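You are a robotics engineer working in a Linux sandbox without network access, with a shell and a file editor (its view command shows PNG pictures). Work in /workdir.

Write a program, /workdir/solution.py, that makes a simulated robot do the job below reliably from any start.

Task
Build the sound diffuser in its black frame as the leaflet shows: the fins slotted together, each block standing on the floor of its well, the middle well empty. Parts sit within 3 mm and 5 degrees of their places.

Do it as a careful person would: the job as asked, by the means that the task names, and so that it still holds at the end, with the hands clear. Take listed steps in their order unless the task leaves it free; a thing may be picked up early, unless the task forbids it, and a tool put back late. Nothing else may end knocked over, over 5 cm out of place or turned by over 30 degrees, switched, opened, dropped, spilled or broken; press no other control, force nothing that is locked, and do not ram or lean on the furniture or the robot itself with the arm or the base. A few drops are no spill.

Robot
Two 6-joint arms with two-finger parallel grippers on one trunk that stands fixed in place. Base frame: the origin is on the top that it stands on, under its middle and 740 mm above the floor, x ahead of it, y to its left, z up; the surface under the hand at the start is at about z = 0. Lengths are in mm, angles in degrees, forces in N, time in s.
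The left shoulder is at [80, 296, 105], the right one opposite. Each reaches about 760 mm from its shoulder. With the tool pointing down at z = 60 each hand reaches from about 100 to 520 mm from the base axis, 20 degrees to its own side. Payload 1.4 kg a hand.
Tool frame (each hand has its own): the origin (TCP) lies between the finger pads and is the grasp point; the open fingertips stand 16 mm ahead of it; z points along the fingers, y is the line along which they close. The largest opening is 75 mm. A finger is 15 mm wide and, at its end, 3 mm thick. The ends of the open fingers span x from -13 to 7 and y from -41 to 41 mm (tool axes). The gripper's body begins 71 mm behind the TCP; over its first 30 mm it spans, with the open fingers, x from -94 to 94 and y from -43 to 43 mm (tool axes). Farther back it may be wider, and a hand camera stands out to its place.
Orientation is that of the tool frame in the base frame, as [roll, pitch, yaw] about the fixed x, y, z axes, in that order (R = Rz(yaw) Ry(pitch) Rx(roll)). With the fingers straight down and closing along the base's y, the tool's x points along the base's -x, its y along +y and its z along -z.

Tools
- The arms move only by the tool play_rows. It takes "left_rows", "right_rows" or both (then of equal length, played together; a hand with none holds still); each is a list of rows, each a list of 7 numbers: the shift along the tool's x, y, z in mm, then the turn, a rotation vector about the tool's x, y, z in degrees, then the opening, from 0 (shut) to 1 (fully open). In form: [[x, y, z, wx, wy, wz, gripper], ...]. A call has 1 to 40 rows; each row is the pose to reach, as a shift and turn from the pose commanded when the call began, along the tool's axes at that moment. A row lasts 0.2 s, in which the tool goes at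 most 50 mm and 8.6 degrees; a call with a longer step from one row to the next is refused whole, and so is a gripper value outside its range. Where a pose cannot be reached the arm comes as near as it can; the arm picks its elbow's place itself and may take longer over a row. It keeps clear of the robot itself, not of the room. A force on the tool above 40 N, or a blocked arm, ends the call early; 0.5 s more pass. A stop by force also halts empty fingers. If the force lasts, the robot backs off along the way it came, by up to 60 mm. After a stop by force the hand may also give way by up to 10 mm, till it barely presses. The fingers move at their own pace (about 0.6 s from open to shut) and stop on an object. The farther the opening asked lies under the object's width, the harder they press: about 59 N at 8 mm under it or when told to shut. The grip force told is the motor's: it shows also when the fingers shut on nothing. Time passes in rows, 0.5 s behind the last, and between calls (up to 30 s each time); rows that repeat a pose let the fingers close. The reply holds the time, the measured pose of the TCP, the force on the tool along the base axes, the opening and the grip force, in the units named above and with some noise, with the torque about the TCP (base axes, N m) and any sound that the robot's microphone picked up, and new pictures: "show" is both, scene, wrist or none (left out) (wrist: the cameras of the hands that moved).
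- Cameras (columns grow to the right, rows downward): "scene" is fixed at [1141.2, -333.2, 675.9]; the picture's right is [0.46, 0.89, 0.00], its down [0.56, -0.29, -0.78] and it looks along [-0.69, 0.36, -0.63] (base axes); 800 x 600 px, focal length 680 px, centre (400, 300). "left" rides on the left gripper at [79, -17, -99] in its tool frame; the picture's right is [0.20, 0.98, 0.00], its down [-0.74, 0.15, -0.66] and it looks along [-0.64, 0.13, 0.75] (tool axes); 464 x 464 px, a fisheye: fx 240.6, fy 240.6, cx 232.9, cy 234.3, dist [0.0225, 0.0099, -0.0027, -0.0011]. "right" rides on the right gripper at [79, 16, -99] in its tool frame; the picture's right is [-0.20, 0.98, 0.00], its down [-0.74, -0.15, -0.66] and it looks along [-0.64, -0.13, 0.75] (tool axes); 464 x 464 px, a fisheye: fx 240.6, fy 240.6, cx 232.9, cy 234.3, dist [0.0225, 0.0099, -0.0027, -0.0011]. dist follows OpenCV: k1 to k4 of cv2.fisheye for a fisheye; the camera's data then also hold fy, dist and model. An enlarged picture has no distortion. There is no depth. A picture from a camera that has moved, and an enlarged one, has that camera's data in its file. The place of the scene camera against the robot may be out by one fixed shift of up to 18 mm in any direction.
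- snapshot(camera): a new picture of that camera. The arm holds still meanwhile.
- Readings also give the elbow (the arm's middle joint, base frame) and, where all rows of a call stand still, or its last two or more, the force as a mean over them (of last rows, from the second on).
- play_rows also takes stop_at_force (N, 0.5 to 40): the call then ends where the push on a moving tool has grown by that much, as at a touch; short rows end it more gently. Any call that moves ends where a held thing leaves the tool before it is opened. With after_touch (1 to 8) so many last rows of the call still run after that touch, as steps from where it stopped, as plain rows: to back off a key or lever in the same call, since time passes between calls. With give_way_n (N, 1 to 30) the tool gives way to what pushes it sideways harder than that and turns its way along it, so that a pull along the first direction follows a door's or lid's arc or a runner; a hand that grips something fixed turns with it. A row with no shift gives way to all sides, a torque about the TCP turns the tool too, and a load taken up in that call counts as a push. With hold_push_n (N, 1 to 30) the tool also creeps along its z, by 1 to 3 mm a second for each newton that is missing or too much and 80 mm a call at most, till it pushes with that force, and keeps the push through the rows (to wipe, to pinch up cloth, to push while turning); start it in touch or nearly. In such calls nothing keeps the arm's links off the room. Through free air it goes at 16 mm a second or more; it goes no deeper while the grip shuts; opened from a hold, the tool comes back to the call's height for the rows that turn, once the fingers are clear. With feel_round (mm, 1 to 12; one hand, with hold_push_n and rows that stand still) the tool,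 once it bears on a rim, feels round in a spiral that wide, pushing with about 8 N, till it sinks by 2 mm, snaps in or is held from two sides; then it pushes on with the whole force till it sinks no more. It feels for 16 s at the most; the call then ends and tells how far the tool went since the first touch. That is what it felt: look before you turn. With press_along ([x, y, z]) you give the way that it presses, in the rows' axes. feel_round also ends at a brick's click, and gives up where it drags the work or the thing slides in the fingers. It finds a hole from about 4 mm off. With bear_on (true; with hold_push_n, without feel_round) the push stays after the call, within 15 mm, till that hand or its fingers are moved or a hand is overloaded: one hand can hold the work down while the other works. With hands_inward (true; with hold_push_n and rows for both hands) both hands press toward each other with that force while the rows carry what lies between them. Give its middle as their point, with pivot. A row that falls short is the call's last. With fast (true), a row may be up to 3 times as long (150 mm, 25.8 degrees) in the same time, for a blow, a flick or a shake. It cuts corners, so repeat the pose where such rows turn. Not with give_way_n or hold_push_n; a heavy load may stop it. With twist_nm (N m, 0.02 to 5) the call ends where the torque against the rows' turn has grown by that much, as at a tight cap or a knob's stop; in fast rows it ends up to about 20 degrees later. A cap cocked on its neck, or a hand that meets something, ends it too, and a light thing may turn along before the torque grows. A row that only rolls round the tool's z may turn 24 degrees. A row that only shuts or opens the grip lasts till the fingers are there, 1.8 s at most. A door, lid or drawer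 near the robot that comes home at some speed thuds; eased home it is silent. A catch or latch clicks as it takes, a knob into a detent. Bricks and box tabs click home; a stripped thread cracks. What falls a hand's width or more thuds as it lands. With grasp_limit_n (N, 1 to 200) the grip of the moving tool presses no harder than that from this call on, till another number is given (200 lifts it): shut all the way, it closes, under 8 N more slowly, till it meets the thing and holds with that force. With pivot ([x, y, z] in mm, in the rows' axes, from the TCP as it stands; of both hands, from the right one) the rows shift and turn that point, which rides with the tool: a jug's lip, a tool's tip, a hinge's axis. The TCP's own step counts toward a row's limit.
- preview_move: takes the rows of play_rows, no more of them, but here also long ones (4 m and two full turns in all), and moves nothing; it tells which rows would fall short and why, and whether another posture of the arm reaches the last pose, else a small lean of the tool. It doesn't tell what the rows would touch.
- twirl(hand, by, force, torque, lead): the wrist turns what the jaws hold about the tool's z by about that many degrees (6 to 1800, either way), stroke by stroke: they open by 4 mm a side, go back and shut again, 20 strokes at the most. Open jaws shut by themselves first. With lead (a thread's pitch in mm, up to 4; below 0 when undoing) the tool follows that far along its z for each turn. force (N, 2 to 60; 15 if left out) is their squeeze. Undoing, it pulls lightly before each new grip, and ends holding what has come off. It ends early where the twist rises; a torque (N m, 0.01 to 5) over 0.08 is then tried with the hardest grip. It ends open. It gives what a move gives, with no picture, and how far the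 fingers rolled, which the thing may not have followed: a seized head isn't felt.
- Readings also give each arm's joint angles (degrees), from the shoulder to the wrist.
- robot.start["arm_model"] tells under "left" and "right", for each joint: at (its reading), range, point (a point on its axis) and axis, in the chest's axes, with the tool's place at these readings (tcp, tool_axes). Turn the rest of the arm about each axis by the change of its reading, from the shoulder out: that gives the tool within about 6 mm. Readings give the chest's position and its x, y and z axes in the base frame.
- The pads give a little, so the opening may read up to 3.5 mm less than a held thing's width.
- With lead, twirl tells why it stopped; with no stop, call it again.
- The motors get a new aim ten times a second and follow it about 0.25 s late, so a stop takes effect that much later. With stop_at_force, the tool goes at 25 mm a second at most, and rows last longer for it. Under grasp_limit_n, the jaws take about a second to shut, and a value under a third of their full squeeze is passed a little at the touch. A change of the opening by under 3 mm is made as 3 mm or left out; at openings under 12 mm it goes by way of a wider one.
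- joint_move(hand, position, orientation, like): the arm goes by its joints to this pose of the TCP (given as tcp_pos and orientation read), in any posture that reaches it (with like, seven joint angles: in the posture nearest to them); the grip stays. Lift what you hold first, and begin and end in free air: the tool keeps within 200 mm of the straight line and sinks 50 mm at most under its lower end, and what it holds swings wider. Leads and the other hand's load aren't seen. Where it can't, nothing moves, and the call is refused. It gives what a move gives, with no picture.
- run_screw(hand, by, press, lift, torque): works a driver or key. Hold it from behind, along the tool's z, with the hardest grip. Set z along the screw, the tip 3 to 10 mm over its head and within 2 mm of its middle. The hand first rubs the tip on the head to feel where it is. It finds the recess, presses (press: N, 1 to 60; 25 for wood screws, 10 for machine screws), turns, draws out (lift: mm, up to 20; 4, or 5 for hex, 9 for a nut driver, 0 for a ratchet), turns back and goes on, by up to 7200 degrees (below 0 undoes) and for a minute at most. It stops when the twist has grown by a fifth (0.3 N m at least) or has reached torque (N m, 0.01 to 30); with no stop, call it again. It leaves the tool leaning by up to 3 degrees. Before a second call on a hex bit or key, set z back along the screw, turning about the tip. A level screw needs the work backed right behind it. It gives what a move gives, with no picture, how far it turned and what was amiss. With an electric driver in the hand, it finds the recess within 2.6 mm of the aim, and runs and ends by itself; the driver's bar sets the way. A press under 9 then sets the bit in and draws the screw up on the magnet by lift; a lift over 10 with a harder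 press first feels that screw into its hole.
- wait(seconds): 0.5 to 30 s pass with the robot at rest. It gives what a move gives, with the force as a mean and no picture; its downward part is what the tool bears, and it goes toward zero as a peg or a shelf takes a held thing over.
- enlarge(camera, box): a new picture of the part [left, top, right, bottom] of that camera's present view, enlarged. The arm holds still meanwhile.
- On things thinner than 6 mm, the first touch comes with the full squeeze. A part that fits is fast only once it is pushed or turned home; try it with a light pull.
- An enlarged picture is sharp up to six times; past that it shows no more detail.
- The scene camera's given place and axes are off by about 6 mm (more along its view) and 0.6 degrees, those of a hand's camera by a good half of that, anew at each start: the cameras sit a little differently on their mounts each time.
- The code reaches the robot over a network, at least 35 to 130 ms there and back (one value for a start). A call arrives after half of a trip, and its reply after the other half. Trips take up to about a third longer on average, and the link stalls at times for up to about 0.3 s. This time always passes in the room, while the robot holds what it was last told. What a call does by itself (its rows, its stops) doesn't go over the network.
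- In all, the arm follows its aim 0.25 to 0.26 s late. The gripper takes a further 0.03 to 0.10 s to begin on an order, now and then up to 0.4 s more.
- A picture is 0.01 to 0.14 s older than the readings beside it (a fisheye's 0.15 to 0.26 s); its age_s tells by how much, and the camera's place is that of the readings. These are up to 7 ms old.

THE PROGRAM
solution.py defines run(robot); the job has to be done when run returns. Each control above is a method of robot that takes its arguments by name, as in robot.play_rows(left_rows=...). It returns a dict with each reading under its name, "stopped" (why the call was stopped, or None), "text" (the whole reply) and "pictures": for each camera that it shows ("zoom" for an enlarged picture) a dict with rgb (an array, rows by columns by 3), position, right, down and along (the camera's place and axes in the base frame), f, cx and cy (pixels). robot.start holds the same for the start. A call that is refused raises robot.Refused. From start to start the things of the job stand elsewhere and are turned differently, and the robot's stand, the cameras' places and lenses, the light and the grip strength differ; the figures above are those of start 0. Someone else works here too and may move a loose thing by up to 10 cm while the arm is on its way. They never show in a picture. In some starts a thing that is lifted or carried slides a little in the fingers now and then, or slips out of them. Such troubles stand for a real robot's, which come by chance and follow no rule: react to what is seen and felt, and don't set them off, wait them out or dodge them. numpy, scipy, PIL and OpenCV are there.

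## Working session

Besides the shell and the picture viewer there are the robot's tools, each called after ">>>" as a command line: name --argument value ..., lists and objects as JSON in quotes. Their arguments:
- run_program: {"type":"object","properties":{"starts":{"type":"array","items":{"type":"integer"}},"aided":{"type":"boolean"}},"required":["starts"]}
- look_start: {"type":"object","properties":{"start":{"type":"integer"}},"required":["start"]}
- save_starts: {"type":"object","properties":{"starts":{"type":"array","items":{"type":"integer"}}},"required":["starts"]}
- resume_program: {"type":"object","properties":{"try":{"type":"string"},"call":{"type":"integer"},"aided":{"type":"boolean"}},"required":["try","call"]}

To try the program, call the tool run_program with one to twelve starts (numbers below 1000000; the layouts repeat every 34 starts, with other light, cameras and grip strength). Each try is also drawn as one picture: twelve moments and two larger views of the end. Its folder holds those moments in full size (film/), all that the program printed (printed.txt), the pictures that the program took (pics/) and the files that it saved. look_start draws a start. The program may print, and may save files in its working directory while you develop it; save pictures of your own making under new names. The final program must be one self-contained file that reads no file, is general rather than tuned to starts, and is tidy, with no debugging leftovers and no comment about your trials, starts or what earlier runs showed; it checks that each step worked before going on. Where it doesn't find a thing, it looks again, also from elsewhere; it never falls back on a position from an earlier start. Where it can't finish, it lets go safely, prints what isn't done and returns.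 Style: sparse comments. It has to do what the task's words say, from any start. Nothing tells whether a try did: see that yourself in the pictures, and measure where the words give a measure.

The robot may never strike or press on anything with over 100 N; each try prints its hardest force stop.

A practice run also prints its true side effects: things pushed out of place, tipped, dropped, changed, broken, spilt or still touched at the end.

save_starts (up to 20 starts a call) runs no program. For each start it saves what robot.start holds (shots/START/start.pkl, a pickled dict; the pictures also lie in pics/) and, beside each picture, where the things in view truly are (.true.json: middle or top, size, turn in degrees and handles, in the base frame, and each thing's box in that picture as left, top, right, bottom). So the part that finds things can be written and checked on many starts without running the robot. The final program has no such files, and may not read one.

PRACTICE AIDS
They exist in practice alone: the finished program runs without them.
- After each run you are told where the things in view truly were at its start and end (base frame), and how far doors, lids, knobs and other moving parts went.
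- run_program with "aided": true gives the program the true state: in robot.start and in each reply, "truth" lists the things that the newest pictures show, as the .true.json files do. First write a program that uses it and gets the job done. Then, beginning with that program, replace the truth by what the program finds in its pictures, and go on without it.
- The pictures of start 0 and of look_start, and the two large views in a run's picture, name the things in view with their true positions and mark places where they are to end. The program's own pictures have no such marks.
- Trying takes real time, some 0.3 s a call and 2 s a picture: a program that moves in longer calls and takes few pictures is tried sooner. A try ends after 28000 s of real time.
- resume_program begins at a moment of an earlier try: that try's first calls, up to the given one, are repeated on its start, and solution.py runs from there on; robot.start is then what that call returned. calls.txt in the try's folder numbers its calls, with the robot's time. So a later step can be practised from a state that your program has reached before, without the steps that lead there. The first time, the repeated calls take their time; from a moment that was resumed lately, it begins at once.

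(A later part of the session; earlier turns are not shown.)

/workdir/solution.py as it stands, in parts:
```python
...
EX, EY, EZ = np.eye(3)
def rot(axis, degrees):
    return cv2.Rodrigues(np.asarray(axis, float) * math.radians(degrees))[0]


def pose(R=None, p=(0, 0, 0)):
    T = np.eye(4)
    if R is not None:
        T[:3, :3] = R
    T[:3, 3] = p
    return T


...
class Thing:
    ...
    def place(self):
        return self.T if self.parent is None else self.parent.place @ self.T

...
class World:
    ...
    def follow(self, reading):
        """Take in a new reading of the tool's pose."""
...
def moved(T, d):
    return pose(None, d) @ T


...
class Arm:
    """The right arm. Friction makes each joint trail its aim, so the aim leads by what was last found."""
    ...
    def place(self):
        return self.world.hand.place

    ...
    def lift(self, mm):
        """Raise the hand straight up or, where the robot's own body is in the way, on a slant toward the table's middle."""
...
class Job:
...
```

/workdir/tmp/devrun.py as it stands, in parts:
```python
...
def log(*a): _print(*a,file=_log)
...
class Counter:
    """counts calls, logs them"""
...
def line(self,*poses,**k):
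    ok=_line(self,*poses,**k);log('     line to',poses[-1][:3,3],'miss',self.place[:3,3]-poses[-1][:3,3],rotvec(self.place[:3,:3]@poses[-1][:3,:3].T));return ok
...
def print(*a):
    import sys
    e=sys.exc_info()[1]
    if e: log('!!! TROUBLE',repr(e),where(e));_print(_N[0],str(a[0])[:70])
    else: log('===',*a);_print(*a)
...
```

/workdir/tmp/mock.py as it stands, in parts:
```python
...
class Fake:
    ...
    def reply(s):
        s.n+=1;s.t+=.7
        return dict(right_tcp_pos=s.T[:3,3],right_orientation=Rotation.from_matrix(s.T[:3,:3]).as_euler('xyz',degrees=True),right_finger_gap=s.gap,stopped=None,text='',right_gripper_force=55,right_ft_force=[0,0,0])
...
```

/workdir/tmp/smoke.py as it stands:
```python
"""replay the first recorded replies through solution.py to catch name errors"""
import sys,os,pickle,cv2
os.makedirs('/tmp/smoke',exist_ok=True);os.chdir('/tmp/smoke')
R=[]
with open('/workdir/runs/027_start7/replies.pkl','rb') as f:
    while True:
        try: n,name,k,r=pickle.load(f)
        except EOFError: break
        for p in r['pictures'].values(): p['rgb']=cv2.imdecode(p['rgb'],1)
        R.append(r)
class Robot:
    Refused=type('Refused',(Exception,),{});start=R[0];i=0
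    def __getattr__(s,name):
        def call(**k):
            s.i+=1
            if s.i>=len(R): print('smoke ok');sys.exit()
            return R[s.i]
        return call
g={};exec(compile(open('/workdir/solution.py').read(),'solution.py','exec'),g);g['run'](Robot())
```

```bash
cd /workdir && cat > tmp/exp.py <<'E'

def main(robot):
    global cramp
    start=dict(robot.start);start['pictures']=robot.snapshot(camera='right')['pictures']
    robot=Counter(robot);robot.start=start
    job=Job(robot);arm=job.arm;job.world.gap=start['right_finger_gap'];arm.opening=0
    real=cramp;log('cramp',real(arm.place,job.world.q),arm.place[:3,3],job.world.gap)
    cramp=lambda T,q:real(T,q)+30
    _run=Arm.run
    def run_(self,*a,**k):
        try: _run(self,*a,**k)
        except Trouble as e: log('run',repr(e),self.place[:3,3]);raise
    Arm.run=run_
    for mm in (25,150):
        try: arm.lift(mm);log('lifted',arm.place[:3,3],job.world.gap)
        except Trouble as e: log('!!! lift',repr(e),arm.reply['text'][-300:])
E
./build.sh tmp/devrun.py tmp/exp.py && python -c "compile(open('solution.py').read(),'s','exec');print('ok')"; sed -n 1,12p build.sh; tail -5 tmp/t141.out
```

```text
ok
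#!/bin/bash
cd /workdir; rm -f solution.py
for f in kin shapes view world find space arm job; do [ $f != kin ] && printf '\n\n' >> solution.py; cat src/$f.py >> solution.py; done
cat /dev/null "$@" >> solution.py; python -m py_compile solution.py
[121.  56.] lying 134 [(-80, 51, 19), (50, 18, 154)] ok 9
[121. -58.] stand 134 [(20, 2, 48)] ok 1
[ 169. -122.] lying 209 [(-50, 17, 15)] ok 2
[140. -48.] stand 148 [(10, 11, 16)] ok 1
[75. 45.] lying 87 [] Trouble('a maple block is out of reach')<module>:14 fill_well:461 dig_out:480 7
```

>>> resume_program --try "074_start249" --call 285

```text
start 249: the program ran to its end; ended at 552 s after 3 calls; force stops 0; side effects: df bamboo1 is still touched; picture: runs/077_start249/film.png
truly, at the start (base frame, mm): diffuser frame middle [498.0, -49.0, 18.0], turned -18.0 degrees; long fin middle [760.0, 37.0, 22.0], turned 0.0 degrees; long fin middle [760.0, 75.0, 22.0], turned 0.0 degrees; short fin middle [760.0, -115.0, 22.0], turned 0.0 degrees; short fin middle [760.0, -77.0, 22.0], turned 0.0 degrees; short fin middle [760.0, -39.0, 22.0], turned 0.0 degrees; short fin middle [760.0, -1.0, 22.0], turned 0.0 degrees; maple diffuser block middle [315.0, -181.0, 25.0], turned -17.0 degrees; maple diffuser block middle [254.0, -128.0, 25.0], turned -11.0 degrees; maple diffuser block middle [152.0, -17.0, 25.0], turned 31.0 degrees; maple diffuser block middle [331.0, -43.0, 25.0], turned 4.0 degrees; bamboo diffuser block middle [272.0, -38.0, 34.0], turned 10.0 degrees; bamboo diffuser block middle [215.0, 13.0, 34.0], turned 5.0 degrees; bamboo diffuser block middle [130.0, -85.0, 34.0], turned -34.0 degrees; padauk diffuser block middle [331.0, 24.0, 43.0], turned -6.0 degrees; padauk diffuser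 block middle [267.0, 78.0, 43.0], turned -9.0 degrees
truly, at the end (base frame, mm): diffuser frame middle [481.0, -216.0, 18.0], turned -11.0 degrees; long fin middle [484.0, -195.0, 35.0], turned -11.0 degrees; long fin middle [477.0, -235.0, 35.0], turned -11.0 degrees; short fin middle [541.0, -227.0, 35.0], turned 79.0 degrees; short fin middle [501.0, -219.0, 35.0], turned 79.0 degrees; short fin middle [461.0, -212.0, 35.0], turned 79.0 degrees; short fin middle [420.0, -204.0, 35.0], turned 79.0 degrees; maple diffuser block middle [513.0, -263.0, 43.0], turned -11.0 degrees; maple diffuser block middle [562.0, -231.0, 43.0], turned -101.0 degrees; maple diffuser block middle [449.0, -167.0, 43.0], turned -10.0 degrees; maple diffuser block middle [432.0, -247.0, 43.0], turned -11.0 degrees; bamboo diffuser block middle [193.0, -43.0, 201.0], turned 96.0 degrees; bamboo diffuser block middle [215.0, 13.0, 34.0], turned 5.0 degrees; bamboo diffuser block middle [529.0, -183.0, 52.0], turned -101.0 degrees; padauk diffuser block middle [331.0, 24.0, 43.0], turned -6.0 degrees; padauk diffuser block middle [267.0, 78.0, 43.0], turned -9.0 degrees
```

```bash
cd /workdir && cut -c1-260 runs/077_start249/log.txt
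```

```text
     fit hand q0.16 n87 [17.98  6.9  -2.6 ] [ 0.   -0.13  0.26]
cramp 5.655696777930203 [164.35 -46.56  18.96] 35.4
#1 t550 play_rows 2  F [ 0.1  0.1 -3.4] gap 35.4 53.7 
lifted [164.23 -47.03  48.17] 35.4
#2 t552 play_rows 10  F [ 0.1 -0.3 -3.9] gap 35.4 54.3 
lifted [162.52 -47.74 200.83] 35.4
real 7.947865724563599 cpu 0.811773709
```

```bash
cd /workdir && sed -n 1,75p src/world.py
```

```text
# What is known of the scene

def adjoint(T):
    return about(T[:3, 3]) @ np.kron(np.eye(2), T[:3, :3])


def planar(x, y, yaw=0.0, z=0.0):
    return pose(rot(EZ, yaw), (x, y, z))


def yaw_of(T):
    return math.degrees(math.atan2(T[1, 0], T[0, 0]))


def untwist(T):
    return np.r_[T[:3, 3], np.radians(rotvec(T[:3, :3]))]


def variances(mm, degrees):
    return np.r_[np.ones(3) * mm, np.ones(3) * np.radians(degrees)] ** 2


def level_sigmas(T, mm, degrees):
    """Sigmas, along its own axes, of a thing that may shift and turn on a level surface."""
    up = np.rint(np.abs(T[2, :3]))
    return mm * (1 - up), degrees * up


def error_basis(q, play):
    """How far each joint truly stands from its reading: per offset, per give under weight and per backlash."""
    T, axes, points = chain(q)
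    masses = [((points[1] + points[2]) / 2, 1.5), ((points[2] + points[3]) / 2, 1.0), (points[3], 0.45),
              (points[4], 0.4), (apply(T, (-44, 0, -100)), 0.7)]
    torque = [sum(m * np.cross(p - points[i], -0.00981 * EZ) @ axes[i] for p, m in masses[max(i - 1, 0):]) for i in range(6)]
    return np.hstack([np.eye(6), np.diag(torque)[:, 1:], np.diag(-play)[:, [0, 4]]])


class Thing:
    """Something rigid at T in its parent's frame, or in the base frame if it has none."""

    def __init__(self, kind, T, parent=None):
        self.kind, self.T, self.parent, self.slot = kind, T, parent, None

    @property
    def place(self):
        return self.T if self.parent is None else self.parent.place @ self.T

    def rides_on(self, other):
        return self is other or self.parent is not None and self.parent.rides_on(other)


class World:
    """A Kalman filter over the arm's errors, the hand camera's mount and the places of all things."""

    WANDER = variances(1.1, 0.22)
    BIAS = 0.3

    def __init__(self, reading, mount):
        self.errors = np.r_[np.zeros(6), 0.03, 0.3, 0, 0, 0, 0.14, 0.07]
        self.P = np.diag(np.r_[0.01, 1.5, 2.5, 2, 1.5, 2, 0.1, 0.35, 0.5, 0.4, 0.4, 0.05, 0.05] ** 2)
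        self.nodes, self.things, self.spare = [], [], []
        self.reading, self.gap = reading, 75.0
        self.q, self.play = joints(reading)[0], np.zeros(6)
        self.stand = self.add('stand', planar(*SHOULDER[:2]), None, (0, 0, 6), (0.7, 0.9, 0))
        self.flange = Thing('flange', reading, self.stand)
        self.hand = self.add('hand', np.eye(4), self.flange, 0.9, 0.18)
        self.camera = self.add('camera', mount, self.hand, (3, 3, 5), 0.3)
        self.follow(reading)

    def add(self, kind, T, parent, mm, degrees):
        thing = Thing(kind, T, parent)
        if not self.spare:
            self.spare.append(slice(len(self.P), len(self.P) + 6))
            self.P = np.pad(self.P, (0, 6))
        thing.slot = self.spare.pop()
```

```bash
cd /workdir && cat > tmp/exp.py <<'E'

def main(robot):
    global cramp
    start=dict(robot.start);start['pictures']=robot.snapshot(camera='right')['pictures']
    robot=Counter(robot);robot.start=start
    job=Job(robot);arm=job.arm;job.world.gap=start['right_finger_gap'];arm.opening=0
    real=cramp;log('cramp',real(arm.place,job.world.q),arm.place[:3,3],job.world.gap)
    cramp=lambda T,q:real(T,q)+30
    _run=Arm.run
    def run_(self,*a,**k):
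        try: _run(self,*a,**k)
        except Trouble as e: log('run',repr(e),self.place[:3,3],self.reply['text'][-260:].replace('\n',' '));raise
    Arm.run=run_
    try: arm.line(moved(arm.place,(-8,8,2)),mm=3)
    except Trouble: pass
    job.world.stand.T=job.world.stand.T@pose(rot(EY,9));job.world.follow(job.world.reading)
    for mm in (25,150):
        try: arm.lift(mm);log('lifted',job.world.reading[:3,3],job.world.gap)
        except Trouble as e: log('!!! lift',repr(e),arm.reply['text'][-300:])
E
./build.sh tmp/devrun.py tmp/exp.py && python -c "compile(open('solution.py').read(),'s','exec');print('ok')"
```

```text
ok
```

>>> resume_program --try "074_start249" --call 285

```text
start 249: the program ran to its end; ended at 554 s after 5 calls; force stops 0; side effects: df bamboo1 is still touched; picture: runs/078_start249/film.png
truly, at the start (base frame, mm): diffuser frame middle [498.0, -49.0, 18.0], turned -18.0 degrees; long fin middle [760.0, 37.0, 22.0], turned 0.0 degrees; long fin middle [760.0, 75.0, 22.0], turned 0.0 degrees; short fin middle [760.0, -115.0, 22.0], turned 0.0 degrees; short fin middle [760.0, -77.0, 22.0], turned 0.0 degrees; short fin middle [760.0, -39.0, 22.0], turned 0.0 degrees; short fin middle [760.0, -1.0, 22.0], turned 0.0 degrees; maple diffuser block middle [315.0, -181.0, 25.0], turned -17.0 degrees; maple diffuser block middle [254.0, -128.0, 25.0], turned -11.0 degrees; maple diffuser block middle [152.0, -17.0, 25.0], turned 31.0 degrees; maple diffuser block middle [331.0, -43.0, 25.0], turned 4.0 degrees; bamboo diffuser block middle [272.0, -38.0, 34.0], turned 10.0 degrees; bamboo diffuser block middle [215.0, 13.0, 34.0], turned 5.0 degrees; bamboo diffuser block middle [130.0, -85.0, 34.0], turned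 -34.0 degrees; padauk diffuser block middle [331.0, 24.0, 43.0], turned -6.0 degrees; padauk diffuser block middle [267.0, 78.0, 43.0], turned -9.0 degrees
truly, at the end (base frame, mm): diffuser frame middle [481.0, -216.0, 18.0], turned -11.0 degrees; long fin middle [484.0, -195.0, 35.0], turned -11.0 degrees; long fin middle [477.0, -235.0, 35.0], turned -11.0 degrees; short fin middle [541.0, -227.0, 35.0], turned 79.0 degrees; short fin middle [501.0, -219.0, 35.0], turned 79.0 degrees; short fin middle [461.0, -212.0, 35.0], turned 79.0 degrees; short fin middle [420.0, -204.0, 35.0], turned 79.0 degrees; maple diffuser block middle [513.0, -263.0, 43.0], turned -11.0 degrees; maple diffuser block middle [562.0, -231.0, 43.0], turned -101.0 degrees; maple diffuser block middle [449.0, -167.0, 43.0], turned -10.0 degrees; maple diffuser block middle [432.0, -247.0, 43.0], turned -11.0 degrees; bamboo diffuser block middle [175.0, -46.0, 195.0], turned 95.0 degrees; bamboo diffuser block middle [215.0, 13.0, 34.0], turned 5.0 degrees; bamboo diffuser block middle [529.0, -183.0, 52.0], turned -101.0 degrees; padauk diffuser block middle [331.0, 24.0, 43.0], turned -6.0 degrees; padauk diffuser block middle [267.0, 78.0, 43.0], turned -9.0 degrees
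```

```bash
cd /workdir && cut -c1-420 runs/078_start249/log.txt
```

```text
     fit hand q0.18 n99 [ 1.27 11.02  3.94] [ 0.23 -0.1   0.23]
cramp 5.655696777930203 [164.35 -46.56  18.96] 35.4
#1 t549 play_rows 4  F [ 1.4 -0.3 -0.4] gap 35.4 53.9 
run Unreachable('the arm fell short') [163.87 -46.34  19.09]  the arm can: row 1 (row 1: the arm would meet the robot's body; short by 4.0 mm and 1.0 degrees) right joints allow a turn about the tool's z of: [0.0, -110.0] chest position: [-0.2, -0.1, 105.0] chest axes: [[1.0, 0.0, 0.0], [0.0, 1.0, 0.0], [0.0, 0.0, 1.0]]
#2 t550 play_rows 2  F [ 1.8 -0.7 -1.1] gap 35.4 54.3 
run Unreachable('the arm fell short') [165.57 -46.34   2.61] the arm can: row 1 (row 1: the arm would meet the robot's body; short by 21.0 mm and 1.0 degrees) right joints allow a turn about the tool's z of: [0.0, -110.0] chest position: [-0.2, -0.1, 105.0] chest axes: [[1.0, 0.0, 0.0], [0.0, 1.0, 0.0], [0.0, 0.0, 1.0]]
#3 t551 play_rows 2  F [-1.1 -0.9 -2.6] gap 35.4 53.8 
lifted [169.6 -42.3  55.3] 35.4
#4 t554 play_rows 10  F [ 0.2 -4.4 -4.6] gap 35.4 54.1 
lifted [144.2 -46.4 202.7] 35.4
real 11.949908256530762 cpu 0.37506266
```

```bash
cd /workdir
./build.sh && python tmp/smoke.py && cp solution.py tmp/final_c.py && rm -rf tmp/src_c && cp -r src tmp/src_c && tail -14 solution.py && awk 'length>140' solution.py | wc -l && (python -m pyflakes solution.py 2>&1 | head)
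```

```text
smoke ok
                setbacks[len(self.empty_seats())] += 1
                step = self.recover
        self.let_go()


def run(robot):
    job = Job(robot)
    park_left(robot)
    job.finish(job.survey)
    left = collections.Counter(kind for kind, _ in job.empty_seats())
    if left:
        print('Not done. Parts still to be placed:', ', '.join(f'{n} {kind}' for kind, n in left.items()))
    else:
        print('The diffuser is built.')
2
python3.13: No module named pyflakes
```

>>> run_program --starts '[250,251,252,253,254,255,256,257,258,259,260,261]'

```text
start 250: the program ran to its end; ended at 824 s after 389 calls; force stops 0; side effects: none; picture: runs/079_start250/film.png
truly, at the start (base frame, mm): diffuser frame middle [516.0, -17.0, 18.0], turned -3.0 degrees; long fin middle [760.0, 37.0, 22.0], turned 0.0 degrees; long fin middle [760.0, 75.0, 22.0], turned 0.0 degrees; short fin middle [760.0, -115.0, 22.0], turned 0.0 degrees; short fin middle [760.0, -77.0, 22.0], turned 0.0 degrees; short fin middle [760.0, -39.0, 22.0], turned 0.0 degrees; short fin middle [760.0, -1.0, 22.0], turned 0.0 degrees; maple diffuser block middle [345.0, -130.0, 25.0], turned -28.0 degrees; maple diffuser block middle [264.0, -160.0, 25.0], turned 15.0 degrees; maple diffuser block middle [276.0, -230.0, 25.0], turned 6.0 degrees; maple diffuser block middle [353.0, -40.0, 25.0], turned 3.0 degrees; bamboo diffuser block middle [274.0, -44.0, 34.0], turned -3.0 degrees; bamboo diffuser block middle [192.0, -31.0, 34.0], turned -37.0 degrees; bamboo diffuser block middle [96.0, -54.0, 34.0], turned -20.0 degrees; padauk diffuser block middle [325.0, 28.0, 43.0], turned -10.0 degrees; padauk diffuser block middle [258.0, 48.0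, 43.0], turned 15.0 degrees
truly, at the end (base frame, mm): diffuser frame middle [514.0, -20.0, 18.0], turned -7.0 degrees; long fin middle [516.0, 0.0, 35.0], turned -7.0 degrees; long fin middle [511.0, -40.0, 35.0], turned -7.0 degrees; short fin middle [575.0, -28.0, 35.0], turned 83.0 degrees; short fin middle [534.0, -23.0, 35.0], turned 83.0 degrees; short fin middle [494.0, -17.0, 35.0], turned 83.0 degrees; short fin middle [453.0, -12.0, 35.0], turned 83.0 degrees; maple diffuser block middle [478.0, 26.0, 43.0], turned -7.0 degrees; maple diffuser block middle [549.0, -66.0, 43.0], turned -7.0 degrees; maple diffuser block middle [595.0, -30.0, 43.0], turned -7.0 degrees; maple diffuser block middle [468.0, -56.0, 43.0], turned -97.0 degrees; bamboo diffuser block middle [432.0, -10.0, 52.0], turned -97.0 degrees; bamboo diffuser block middle [509.0, -61.0, 52.0], turned -97.0 degrees; bamboo diffuser block middle [559.0, 16.0, 52.0], turned -98.0 degrees; padauk diffuser block middle [554.0, -25.0, 61.0], turned -97.0 degrees; padauk diffuser block middle [600.0, 11.0, 61.0], turned -97.0 degrees
The diffuser is built.

start 251: the program ran to its end; ended at 786 s after 381 calls; force stops 0; side effects: none; picture: runs/079_start251/film.png
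truly, at the start (base frame, mm): diffuser frame middle [504.0, -54.0, 18.0], turned -11.0 degrees; long fin middle [760.0, 37.0, 22.0], turned 0.0 degrees; long fin middle [760.0, 75.0, 22.0], turned 0.0 degrees; short fin middle [760.0, -115.0, 22.0], turned 0.0 degrees; short fin middle [760.0, -77.0, 22.0], turned 0.0 degrees; short fin middle [760.0, -39.0, 22.0], turned 0.0 degrees; short fin middle [760.0, -1.0, 22.0], turned 0.0 degrees; maple diffuser block middle [333.0, -147.0, 25.0], turned -11.0 degrees; maple diffuser block middle [327.0, -208.0, 25.0], turned -5.0 degrees; maple diffuser block middle [211.0, -159.0, 25.0], turned -13.0 degrees; maple diffuser block middle [335.0, -61.0, 25.0], turned 5.0 degrees; bamboo diffuser block middle [261.0, -50.0, 34.0], turned 14.0 degrees; bamboo diffuser block middle [185.0, -55.0, 34.0], turned -11.0 degrees; bamboo diffuser block middle [93.0, -118.0, 34.0], turned 40.0 degrees; padauk diffuser block middle [339.0, 24.0, 43.0], turned 9.0 degrees; padauk diffuser block middle [275.0, 41.0, 43.0], turned 2.0 degrees
truly, at the end (base frame, mm): diffuser frame middle [507.0, -63.0, 18.0], turned -8.0 degrees; long fin middle [510.0, -43.0, 35.0], turned -8.0 degrees; long fin middle [504.0, -84.0, 35.0], turned -8.0 degrees; short fin middle [568.0, -72.0, 35.0], turned 82.0 degrees; short fin middle [527.0, -67.0, 35.0], turned 82.0 degrees; short fin middle [487.0, -61.0, 35.0], turned 82.0 degrees; short fin middle [446.0, -55.0, 35.0], turned 82.0 degrees; maple diffuser block middle [471.0, -17.0, 43.0], turned -8.0 degrees; maple diffuser block middle [541.0, -110.0, 43.0], turned -8.0 degrees; maple diffuser block middle [588.0, -76.0, 43.0], turned -98.0 degrees; maple diffuser block middle [460.0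, -99.0, 43.0], turned -8.0 degrees; bamboo diffuser block middle [426.0, -52.0, 52.0], turned -8.0 degrees; bamboo diffuser block middle [501.0, -104.0, 52.0], turned -98.0 degrees; bamboo diffuser block middle [553.0, -29.0, 52.0], turned -9.0 degrees; padauk diffuser block middle [431.0, -12.0, 61.0], turned -8.0 degrees; padauk diffuser block middle [594.0, -35.0, 61.0], turned -98.0 degrees
The diffuser is built.

start 252: the program ran to its end; ended at 949 s after 448 calls; force stops 0; side effects: none; picture: runs/079_start252/film.png
truly, at the start (base frame, mm): diffuser frame middle [495.0, -33.0, 18.0], turned 2.0 degrees; long fin middle [760.0, 37.0, 22.0], turned 0.0 degrees; long fin middle [760.0, 75.0, 22.0], turned 0.0 degrees; short fin middle [760.0, -115.0, 22.0], turned 0.0 degrees; short fin middle [760.0, -77.0, 22.0], turned 0.0 degrees; short fin middle [760.0, -39.0, 22.0], turned 0.0 degrees; short fin middle [760.0, -1.0, 22.0], turned 0.0 degrees; maple diffuser block middle [399.0, -239.0, 25.0], turned -7.0 degrees; maple diffuser block middle [365.0, -159.0, 25.0], turned 25.0 degrees; maple diffuser block middle [297.0, -107.0, 25.0], turned 8.0 degrees; maple diffuser block middle [333.0, -39.0, 25.0], turned 5.0 degrees; bamboo diffuser block middle [258.0, -52.0, 34.0], turned 4.0 degrees; bamboo diffuser block middle [289.0, -170.0, 34.0], turned -34.0 degrees; bamboo diffuser block middle [109.0, -133.0, 34.0], turned 29.0 degrees; padauk diffuser block middle [338.0, 24.0, 43.0], turned -7.0 degrees; padauk diffuser block middle [252.0, 39.0, 43.0], turned -1.0 degrees
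truly, at the end (base frame, mm): diffuser frame middle [510.0, -48.0, 18.0], turned -5.0 degrees; long fin middle [512.0, -28.0, 35.0], turned -5.0 degrees; long fin middle [508.0, -69.0, 35.0], turned -5.0 degrees; short fin middle [571.0, -54.0, 35.0], turned 85.0 degrees; short fin middle [530.0, -50.0, 35.0], turned 85.0 degrees; short fin middle [490.0, -46.0, 35.0], turned 85.0 degrees; short fin middle [449.0, -43.0, 35.0], turned 85.0 degrees; maple diffuser block middle [592.0, -56.0, 43.0], turned -95.0 degrees; maple diffuser block middle [547.0, -93.0, 43.0], turned -5.0 degrees; maple diffuser block middle [473.0, -3.0, 43.0], turned -5.0 degrees; maple diffuser block middle [465.0, -85.0, 43.0], turned -95.0 degrees; bamboo diffuser block middle [428.0, -41.0, 52.0], turned -95.0 degrees; bamboo diffuser block middle [507.0, -89.0, 52.0], turned -95.0 degrees; bamboo diffuser block middle [554.0, -11.0, 52.0], turned -96.0 degrees; padauk diffuser block middle [432.0, 0.0, 61.0], turned -95.0 degrees; padauk diffuser block middle [550.0, -52.0, 61.0], turned -96.0 degrees
Setback: a maple part is not where it was
The diffuser is built.

start 253: the program ran to its end; ended at 875 s after 423 calls; force stops 0; side effects: none; picture: runs/079_start253/film.png
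truly, at the start (base frame, mm): diffuser frame middle [526.0, -79.0, 18.0], turned 4.0 degrees; long fin middle [760.0, 37.0, 22.0], turned 0.0 degrees; long fin middle [760.0, 75.0, 22.0], turned 0.0 degrees; short fin middle [760.0, -115.0, 22.0], turned 0.0 degrees; short fin middle [760.0, -77.0, 22.0], turned 0.0 degrees; short fin middle [760.0, -39.0, 22.0], turned 0.0 degrees; short fin middle [760.0, -1.0, 22.0], turned 0.0 degrees; maple diffuser block middle [320.0, -157.0, 25.0], turned 20.0 degrees; maple diffuser block middle [389.0, -208.0, 25.0], turned -23.0 degrees; maple diffuser block middle [324.0, -240.0, 25.0], turned -3.0 degrees; maple diffuser block middle [324.0, -81.0, 25.0], turned 6.0 degrees; bamboo diffuser block middle [249.0, -50.0, 34.0], turned 7.0 degrees; bamboo diffuser block middle [194.0, -43.0, 34.0], turned -4.0 degrees; bamboo diffuser block middle [188.0, 80.0, 34.0], turned 7.0 degrees; padauk diffuser block middle [325.0, 21.0, 43.0], turned -5.0 degrees; padauk diffuser block middle [260.0, 27.0, 43.0], turned -4.0 degrees
truly, at the end (base frame, mm): diffuser frame middle [500.0, -88.0, 18.0], turned -5.0 degrees; long fin middle [502.0, -68.0, 35.0], turned -5.0 degrees; long fin middle [499.0, -109.0, 35.0], turned -5.0 degrees; short fin middle [562.0, -94.0, 35.0], turned 85.0 degrees; short fin middle [520.0, -91.0, 35.0], turned 85.0 degrees; short fin middle [480.0, -87.0, 35.0], turned 85.0 degrees; short fin middle [439.0, -84.0, 35.0], turned 86.0 degrees; maple diffuser block middle [462.0, -45.0, 43.0], turned -4.0 degrees; maple diffuser block middle [582.0, -96.0, 43.0], turned -5.0 degrees; maple diffuser block middle [537.0, -133.0, 43.0], turned -5.0 degrees; maple diffuser block middle [456.0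, -126.0, 43.0], turned -5.0 degrees; bamboo diffuser block middle [497.0, -130.0, 52.0], turned -95.0 degrees; bamboo diffuser block middle [544.0, -51.0, 52.0], turned -95.0 degrees; bamboo diffuser block middle [419.0, -83.0, 52.0], turned -5.0 degrees; padauk diffuser block middle [422.0, -42.0, 61.0], turned -95.0 degrees; padauk diffuser block middle [541.0, -92.0, 61.0], turned -95.0 degrees
Setback: the frame is not where it was
The diffuser is built.

start 254: the program ran to its end; ended at 829 s after 395 calls; force stops 0; side effects: none; picture: runs/079_start254/film.png
truly, at the start (base frame, mm): diffuser frame middle [502.0, -71.0, 18.0], turned 9.0 degrees; long fin middle [760.0, 37.0, 22.0], turned 0.0 degrees; long fin middle [760.0, 75.0, 22.0], turned 0.0 degrees; short fin middle [760.0, -115.0, 22.0], turned 0.0 degrees; short fin middle [760.0, -77.0, 22.0], turned 0.0 degrees; short fin middle [760.0, -39.0, 22.0], turned 0.0 degrees; short fin middle [760.0, -1.0, 22.0], turned 0.0 degrees; maple diffuser block middle [367.0, -206.0, 25.0], turned 12.0 degrees; maple diffuser block middle [330.0, -101.0, 25.0], turned 12.0 degrees; maple diffuser block middle [168.0, -88.0, 25.0], turned -29.0 degrees; maple diffuser block middle [338.0, -21.0, 25.0], turned 6.0 degrees; bamboo diffuser block middle [262.0, -25.0, 34.0], turned -10.0 degrees; bamboo diffuser block middle [292.0, -173.0, 34.0], turned 7.0 degrees; bamboo diffuser block middle [102.0, -34.0, 34.0], turned 5.0 degrees; padauk diffuser block middle [384.0, 64.0, 43.0], turned 30.0 degrees; padauk diffuser block middle [255.0, 48.0, 43.0], turned -33.0 degrees
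truly, at the end (base frame, mm): diffuser frame middle [505.0, -88.0, 18.0], turned -6.0 degrees; long fin middle [507.0, -68.0, 35.0], turned -6.0 degrees; long fin middle [503.0, -109.0, 35.0], turned -6.0 degrees; short fin middle [566.0, -95.0, 35.0], turned 83.0 degrees; short fin middle [525.0, -91.0, 35.0], turned 83.0 degrees; short fin middle [485.0, -86.0, 35.0], turned 84.0 degrees; short fin middle [444.0, -82.0, 35.0], turned 84.0 degrees; maple diffuser block middle [460.0, -125.0, 43.0], turned 84.0 degrees; maple diffuser block middle [541.0, -134.0, 43.0], turned -6.0 degrees; maple diffuser block middle [586.0, -98.0, 43.0], turned -97.0 degrees; maple diffuser block middle [469.0, -43.0, 43.0], turned -6.0 degrees; bamboo diffuser block middle [423.0, -80.0, 52.0], turned -96.0 degrees; bamboo diffuser block middle [550.0, -52.0, 52.0], turned -7.0 degrees; bamboo diffuser block middle [501.0, -129.0, 52.0], turned -96.0 degrees; padauk diffuser block middle [428.0, -39.0, 61.0], turned -6.0 degrees; padauk diffuser block middle [546.0, -93.0, 61.0], turned -97.0 degrees
The diffuser is built.

start 255: the program ran to its end; ended at 875 s after 432 calls; force stops 0; side effects: none; picture: runs/079_start255/film.png
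truly, at the start (base frame, mm): diffuser frame middle [521.0, -17.0, 18.0], turned 2.0 degrees; long fin middle [760.0, 37.0, 22.0], turned 0.0 degrees; long fin middle [760.0, 75.0, 22.0], turned 0.0 degrees; short fin middle [760.0, -115.0, 22.0], turned 0.0 degrees; short fin middle [760.0, -77.0, 22.0], turned 0.0 degrees; short fin middle [760.0, -39.0, 22.0], turned 0.0 degrees; short fin middle [760.0, -1.0, 22.0], turned 0.0 degrees; maple diffuser block middle [416.0, -201.0, 25.0], turned 13.0 degrees; maple diffuser block middle [324.0, -176.0, 25.0], turned -3.0 degrees; maple diffuser block middle [158.0, -156.0, 25.0], turned 27.0 degrees; maple diffuser block middle [332.0, -20.0, 25.0], turned 32.0 degrees; bamboo diffuser block middle [262.0, -36.0, 34.0], turned 15.0 degrees; bamboo diffuser block middle [201.0, -45.0, 34.0], turned 8.0 degrees; bamboo diffuser block middle [103.0, -73.0, 34.0], turned -20.0 degrees; padauk diffuser block middle [322.0, 54.0, 43.0], turned -20.0 degrees; padauk diffuser block middle [254.0, 31.0, 43.0], turned -1.0 degrees
truly, at the end (base frame, mm): diffuser frame middle [507.0, -26.0, 18.0], turned -4.0 degrees; long fin middle [508.0, -6.0, 35.0], turned -4.0 degrees; long fin middle [505.0, -47.0, 35.0], turned -4.0 degrees; short fin middle [568.0, -31.0, 35.0], turned 86.0 degrees; short fin middle [527.0, -28.0, 35.0], turned 86.0 degrees; short fin middle [486.0, -25.0, 35.0], turned 86.0 degrees; short fin middle [446.0, -22.0, 35.0], turned 86.0 degrees; maple diffuser block middle [545.0, -70.0, 43.0], turned -4.0 degrees; maple diffuser block middle [469.0, 18.0, 43.0], turned -4.0 degrees; maple diffuser block middle [589.0, -33.0, 43.0], turned -5.0 degrees; maple diffuser block middle [463.0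, -64.0, 43.0], turned -4.0 degrees; bamboo diffuser block middle [425.0, -20.0, 52.0], turned -4.0 degrees; bamboo diffuser block middle [504.0, -67.0, 52.0], turned -94.0 degrees; bamboo diffuser block middle [551.0, 12.0, 52.0], turned -95.0 degrees; padauk diffuser block middle [428.0, 20.0, 61.0], turned -94.0 degrees; padauk diffuser block middle [548.0, -29.0, 61.0], turned -94.0 degrees
Setback: a maple part is not where it was
The diffuser is built.

start 256: the program ran to its end; ended at 795 s after 393 calls; force stops 0; side effects: none; picture: runs/079_start256/film.png
truly, at the start (base frame, mm): diffuser frame middle [502.0, -93.0, 18.0], turned 5.0 degrees; long fin middle [760.0, 37.0, 22.0], turned 0.0 degrees; long fin middle [760.0, 75.0, 22.0], turned 0.0 degrees; short fin middle [760.0, -115.0, 22.0], turned 0.0 degrees; short fin middle [760.0, -77.0, 22.0], turned 0.0 degrees; short fin middle [760.0, -39.0, 22.0], turned 0.0 degrees; short fin middle [760.0, -1.0, 22.0], turned 0.0 degrees; maple diffuser block middle [342.0, -185.0, 25.0], turned -19.0 degrees; maple diffuser block middle [270.0, -188.0, 25.0], turned -27.0 degrees; maple diffuser block middle [144.0, -68.0, 25.0], turned -5.0 degrees; maple diffuser block middle [454.0, 39.0, 25.0], turned 33.0 degrees; bamboo diffuser block middle [262.0, -43.0, 34.0], turned 10.0 degrees; bamboo diffuser block middle [195.0, -169.0, 34.0], turned -26.0 degrees; bamboo diffuser block middle [185.0, 8.0, 34.0], turned -29.0 degrees; padauk diffuser block middle [338.0, 31.0, 43.0], turned -20.0 degrees; padauk diffuser block middle [278.0, 27.0, 43.0], turned -14.0 degrees
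truly, at the end (base frame, mm): diffuser frame middle [501.0, -107.0, 18.0], turned -5.0 degrees; long fin middle [502.0, -87.0, 35.0], turned -5.0 degrees; long fin middle [499.0, -128.0, 35.0], turned -5.0 degrees; short fin middle [562.0, -112.0, 35.0], turned 85.0 degrees; short fin middle [521.0, -109.0, 35.0], turned 85.0 degrees; short fin middle [480.0, -106.0, 35.0], turned 85.0 degrees; short fin middle [440.0, -102.0, 35.0], turned 86.0 degrees; maple diffuser block middle [463.0, -63.0, 43.0], turned -4.0 degrees; maple diffuser block middle [583.0, -114.0, 43.0], turned -94.0 degrees; maple diffuser block middle [538.0, -151.0, 43.0], turned -95.0 degrees; maple diffuser block middle [457.0, -145.0, 43.0], turned -5.0 degrees; bamboo diffuser block middle [497.0, -148.0, 52.0], turned -5.0 degrees; bamboo diffuser block middle [545.0, -70.0, 52.0], turned -5.0 degrees; bamboo diffuser block middle [419.0, -101.0, 52.0], turned -95.0 degrees; padauk diffuser block middle [422.0, -60.0, 61.0], turned -95.0 degrees; padauk diffuser block middle [586.0, -73.0, 61.0], turned -95.0 degrees
The diffuser is built.

start 257: the program ran to its end; ended at 777 s after 381 calls; force stops 0; side effects: none; picture: runs/079_start257/film.png
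truly, at the start (base frame, mm): diffuser frame middle [504.0, -17.0, 18.0], turned 11.0 degrees; long fin middle [760.0, 37.0, 22.0], turned 0.0 degrees; long fin middle [760.0, 75.0, 22.0], turned 0.0 degrees; short fin middle [760.0, -115.0, 22.0], turned 0.0 degrees; short fin middle [760.0, -77.0, 22.0], turned 0.0 degrees; short fin middle [760.0, -39.0, 22.0], turned 0.0 degrees; short fin middle [760.0, -1.0, 22.0], turned 0.0 degrees; maple diffuser block middle [340.0, -141.0, 25.0], turned -12.0 degrees; maple diffuser block middle [254.0, -92.0, 25.0], turned 12.0 degrees; maple diffuser block middle [154.0, -85.0, 25.0], turned 37.0 degrees; maple diffuser block middle [338.0, -63.0, 25.0], turned 12.0 degrees; bamboo diffuser block middle [267.0, -164.0, 34.0], turned -10.0 degrees; bamboo diffuser block middle [272.0, -22.0, 34.0], turned -10.0 degrees; bamboo diffuser block middle [84.0, -72.0, 34.0], turned -23.0 degrees; padauk diffuser block middle [337.0, 14.0, 43.0], turned 3.0 degrees; padauk diffuser block middle [259.0, 38.0, 43.0], turned 7.0 degrees
truly, at the end (base frame, mm): diffuser frame middle [504.0, -33.0, 18.0], turned -4.0 degrees; long fin middle [505.0, -13.0, 35.0], turned -4.0 degrees; long fin middle [503.0, -54.0, 35.0], turned -4.0 degrees; short fin middle [565.0, -37.0, 35.0], turned 86.0 degrees; short fin middle [524.0, -35.0, 35.0], turned 86.0 degrees; short fin middle [483.0, -32.0, 35.0], turned 86.0 degrees; short fin middle [442.0, -30.0, 35.0], turned 87.0 degrees; maple diffuser block middle [466.0, 10.0, 43.0], turned -3.0 degrees; maple diffuser block middle [542.0, -77.0, 43.0], turned -4.0 degrees; maple diffuser block middle [586.0, -39.0, 43.0], turned -4.0 degrees; maple diffuser block middle [461.0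, -72.0, 43.0], turned -4.0 degrees; bamboo diffuser block middle [501.0, -74.0, 52.0], turned -4.0 degrees; bamboo diffuser block middle [422.0, -29.0, 52.0], turned -94.0 degrees; bamboo diffuser block middle [547.0, 5.0, 52.0], turned -94.0 degrees; padauk diffuser block middle [424.0, 12.0, 61.0], turned -94.0 degrees; padauk diffuser block middle [545.0, -36.0, 61.0], turned -94.0 degrees
The diffuser is built.

start 258: the program ran to its end; ended at 854 s after 407 calls; force stops 0; side effects: none; picture: runs/079_start258/film.png
truly, at the start (base frame, mm): diffuser frame middle [502.0, -65.0, 18.0], turned -7.0 degrees; long fin middle [760.0, 37.0, 22.0], turned 0.0 degrees; long fin middle [760.0, 75.0, 22.0], turned 0.0 degrees; short fin middle [760.0, -115.0, 22.0], turned 0.0 degrees; short fin middle [760.0, -77.0, 22.0], turned 0.0 degrees; short fin middle [760.0, -39.0, 22.0], turned 0.0 degrees; short fin middle [760.0, -1.0, 22.0], turned 0.0 degrees; maple diffuser block middle [417.0, -214.0, 25.0], turned -2.0 degrees; maple diffuser block middle [276.0, -229.0, 25.0], turned -27.0 degrees; maple diffuser block middle [186.0, -147.0, 25.0], turned -15.0 degrees; maple diffuser block middle [325.0, -21.0, 25.0], turned 19.0 degrees; bamboo diffuser block middle [259.0, -51.0, 34.0], turned -4.0 degrees; bamboo diffuser block middle [188.0, -53.0, 34.0], turned 7.0 degrees; bamboo diffuser block middle [114.0, -121.0, 34.0], turned 26.0 degrees; padauk diffuser block middle [362.0, 61.0, 43.0], turned 8.0 degrees; padauk diffuser block middle [256.0, 51.0, 43.0], turned -19.0 degrees
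truly, at the end (base frame, mm): diffuser frame middle [504.0, -71.0, 18.0], turned -7.0 degrees; long fin middle [507.0, -51.0, 35.0], turned -7.0 degrees; long fin middle [502.0, -91.0, 35.0], turned -7.0 degrees; short fin middle [565.0, -79.0, 35.0], turned 82.0 degrees; short fin middle [524.0, -74.0, 35.0], turned 83.0 degrees; short fin middle [484.0, -69.0, 35.0], turned 83.0 degrees; short fin middle [443.0, -63.0, 35.0], turned 83.0 degrees; maple diffuser block middle [468.0, -25.0, 43.0], turned -7.0 degrees; maple diffuser block middle [539.0, -117.0, 43.0], turned -97.0 degrees; maple diffuser block middle [586.0, -81.0, 43.0], turned -7.0 degrees; maple diffuser block middle [458.0, -107.0, 43.0], turned -7.0 degrees; bamboo diffuser block middle [423.0, -61.0, 52.0], turned -97.0 degrees; bamboo diffuser block middle [499.0, -112.0, 52.0], turned -97.0 degrees; bamboo diffuser block middle [550.0, -35.0, 52.0], turned -98.0 degrees; padauk diffuser block middle [428.0, -20.0, 61.0], turned -97.0 degrees; padauk diffuser block middle [545.0, -76.0, 61.0], turned -97.0 degrees
Setback: stopped in row 2 (right hand): the held thing left the tool; the commanded pose is now the measured one
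Setback: stopped in row 1 (right hand): the held thing left the tool; the commanded pose is now the measured one
The diffuser is built.

start 259: the program ran to its end; ended at 908 s after 444 calls; force stops 0; side effects: none; picture: runs/079_start259/film.png
truly, at the start (base frame, mm): diffuser frame middle [513.0, -79.0, 18.0], turned 7.0 degrees; long fin middle [760.0, 37.0, 22.0], turned 0.0 degrees; long fin middle [760.0, 75.0, 22.0], turned 0.0 degrees; short fin middle [760.0, -115.0, 22.0], turned 0.0 degrees; short fin middle [760.0, -77.0, 22.0], turned 0.0 degrees; short fin middle [760.0, -39.0, 22.0], turned 0.0 degrees; short fin middle [760.0, -1.0, 22.0], turned 0.0 degrees; maple diffuser block middle [459.0, -231.0, 25.0], turned -16.0 degrees; maple diffuser block middle [324.0, -180.0, 25.0], turned -10.0 degrees; maple diffuser block middle [310.0, -108.0, 25.0], turned 2.0 degrees; maple diffuser block middle [344.0, -52.0, 25.0], turned -1.0 degrees; bamboo diffuser block middle [263.0, -41.0, 34.0], turned 13.0 degrees; bamboo diffuser block middle [202.0, -56.0, 34.0], turned -6.0 degrees; bamboo diffuser block middle [115.0, -62.0, 34.0], turned -2.0 degrees; padauk diffuser block middle [328.0, 31.0, 43.0], turned -12.0 degrees; padauk diffuser block middle [308.0, 95.0, 43.0], turned -11.0 degrees
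truly, at the end (base frame, mm): diffuser frame middle [499.0, -89.0, 18.0], turned -5.0 degrees; long fin middle [501.0, -69.0, 35.0], turned -5.0 degrees; long fin middle [497.0, -110.0, 35.0], turned -5.0 degrees; short fin middle [560.0, -95.0, 35.0], turned 84.0 degrees; short fin middle [519.0, -91.0, 35.0], turned 85.0 degrees; short fin middle [478.0, -88.0, 35.0], turned 85.0 degrees; short fin middle [437.0, -84.0, 35.0], turned 85.0 degrees; maple diffuser block middle [581.0, -97.0, 43.0], turned -5.0 degrees; maple diffuser block middle [536.0, -134.0, 43.0], turned -5.0 degrees; maple diffuser block middle [461.0, -45.0, 43.0], turned -5.0 degrees; maple diffuser block middle [454.0, -127.0, 43.0], turned -5.0 degrees; bamboo diffuser block middle [417.0, -82.0, 52.0], turned -95.0 degrees; bamboo diffuser block middle [495.0, -130.0, 52.0], turned -95.0 degrees; bamboo diffuser block middle [543.0, -52.0, 52.0], turned -96.0 degrees; padauk diffuser block middle [540.0, -93.0, 61.0], turned -95.0 degrees; padauk diffuser block middle [421.0, -42.0, 61.0], turned -95.0 degrees
Setback: stopped in row 9 (right hand): the held thing left the tool; the commanded pose is now the measured one
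Setback: a bamboo part is not where it was
The diffuser is built.

start 260: the program ran to its end; ended at 865 s after 404 calls; force stops 0; side effects: none; picture: runs/079_start260/film.png
truly, at the start (base frame, mm): diffuser frame middle [503.0, -37.0, 18.0], turned 11.0 degrees; long fin middle [760.0, 37.0, 22.0], turned 0.0 degrees; long fin middle [760.0, 75.0, 22.0], turned 0.0 degrees; short fin middle [760.0, -115.0, 22.0], turned 0.0 degrees; short fin middle [760.0, -77.0, 22.0], turned 0.0 degrees; short fin middle [760.0, -39.0, 22.0], turned 0.0 degrees; short fin middle [760.0, -1.0, 22.0], turned 0.0 degrees; maple diffuser block middle [339.0, -171.0, 25.0], turned 7.0 degrees; maple diffuser block middle [250.0, -160.0, 25.0], turned -2.0 degrees; maple diffuser block middle [173.0, -121.0, 25.0], turned -30.0 degrees; maple diffuser block middle [315.0, -108.0, 25.0], turned 17.0 degrees; bamboo diffuser block middle [265.0, -50.0, 34.0], turned 9.0 degrees; bamboo diffuser block middle [184.0, -53.0, 34.0], turned -22.0 degrees; bamboo diffuser block middle [96.0, -23.0, 34.0], turned 23.0 degrees; padauk diffuser block middle [324.0, 48.0, 43.0], turned -3.0 degrees; padauk diffuser block middle [256.0, 27.0, 43.0], turned 9.0 degrees
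truly, at the end (base frame, mm): diffuser frame middle [508.0, -48.0, 18.0], turned -5.0 degrees; long fin middle [510.0, -27.0, 35.0], turned -5.0 degrees; long fin middle [506.0, -68.0, 35.0], turned -5.0 degrees; short fin middle [569.0, -53.0, 35.0], turned 85.0 degrees; short fin middle [528.0, -50.0, 35.0], turned 85.0 degrees; short fin middle [487.0, -46.0, 35.0], turned 85.0 degrees; short fin middle [447.0, -43.0, 35.0], turned 85.0 degrees; maple diffuser block middle [471.0, -4.0, 43.0], turned -5.0 degrees; maple diffuser block middle [545.0, -92.0, 43.0], turned -5.0 degrees; maple diffuser block middle [590.0, -55.0, 43.0], turned 175.0 degrees; maple diffuser block middle [464.0, -85.0, 43.0], turned -5.0 degrees; bamboo diffuser block middle [426.0, -41.0, 52.0], turned -5.0 degrees; bamboo diffuser block middle [552.0, -10.0, 52.0], turned -95.0 degrees; bamboo diffuser block middle [505.0, -89.0, 52.0], turned -95.0 degrees; padauk diffuser block middle [430.0, 0.0, 61.0], turned -95.0 degrees; padauk diffuser block middle [593.0, -14.0, 61.0], turned -95.0 degrees
Setback: stopped in row 4 (right hand): the held thing left the tool; the commanded pose is now the measured one
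The diffuser is built.

start 261: the program ran to its end; ended at 1008 s after 475 calls; force stops 0; side effects: none; picture: runs/079_start261/film.png
truly, at the start (base frame, mm): diffuser frame middle [497.0, -11.0, 18.0], turned 1.0 degrees; long fin middle [760.0, 37.0, 22.0], turned 0.0 degrees; long fin middle [760.0, 75.0, 22.0], turned 0.0 degrees; short fin middle [760.0, -115.0, 22.0], turned 0.0 degrees; short fin middle [760.0, -77.0, 22.0], turned 0.0 degrees; short fin middle [760.0, -39.0, 22.0], turned 0.0 degrees; short fin middle [760.0, -1.0, 22.0], turned 0.0 degrees; maple diffuser block middle [334.0, -209.0, 25.0], turned 8.0 degrees; maple diffuser block middle [393.0, -204.0, 25.0], turned 26.0 degrees; maple diffuser block middle [250.0, -159.0, 25.0], turned 15.0 degrees; maple diffuser block middle [335.0, -113.0, 25.0], turned 0.0 degrees; bamboo diffuser block middle [395.0, -126.0, 34.0], turned 22.0 degrees; bamboo diffuser block middle [209.0, -37.0, 34.0], turned -20.0 degrees; bamboo diffuser block middle [91.0, -40.0, 34.0], turned 22.0 degrees; padauk diffuser block middle [283.0, -48.0, 43.0], turned 106.0 degrees; padauk diffuser block middle [241.0, 61.0, 43.0], turned 2.0 degrees
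truly, at the end (base frame, mm): diffuser frame middle [481.0, -209.0, 18.0], turned -11.0 degrees; long fin middle [485.0, -189.0, 35.0], turned -11.0 degrees; long fin middle [477.0, -229.0, 35.0], turned -11.0 degrees; short fin middle [541.0, -221.0, 35.0], turned 79.0 degrees; short fin middle [501.0, -213.0, 35.0], turned 79.0 degrees; short fin middle [461.0, -205.0, 35.0], turned 79.0 degrees; short fin middle [421.0, -197.0, 35.0], turned 79.0 degrees; maple diffuser block middle [448.0, -161.0, 43.0], turned -11.0 degrees; maple diffuser block middle [561.0, -225.0, 43.0], turned -101.0 degrees; maple diffuser block middle [433.0, -242.0, 43.0], turned -11.0 degrees; bamboo diffuser block middle [401.0, -193.0, 52.0], turned -11.0 degrees; bamboo diffuser block middle [473.0, -249.0, 52.0], turned -101.0 degrees; bamboo diffuser block middle [529.0, -176.0, 52.0], turned -101.0 degrees; padauk diffuser block middle [569.0, -185.0, 61.0], turned 78.0 degrees; padauk diffuser block middle [409.0, -154.0, 61.0], turned -11.0 degrees; padauk diffuser block middle [521.0, -217.0, 61.0], turned -11.0 degrees
Setback: a walnut block is out of reach
Setback: a walnut block is out of reach
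Setback: a walnut block is out of reach
Setback: a walnut block is out of reach
Setback: a walnut block is out of reach
Setback: a walnut block is out of reach
Setback: a walnut block is out of reach
Setback: a walnut block is out of reach
Not done. Parts still to be placed: 1 walnut
```

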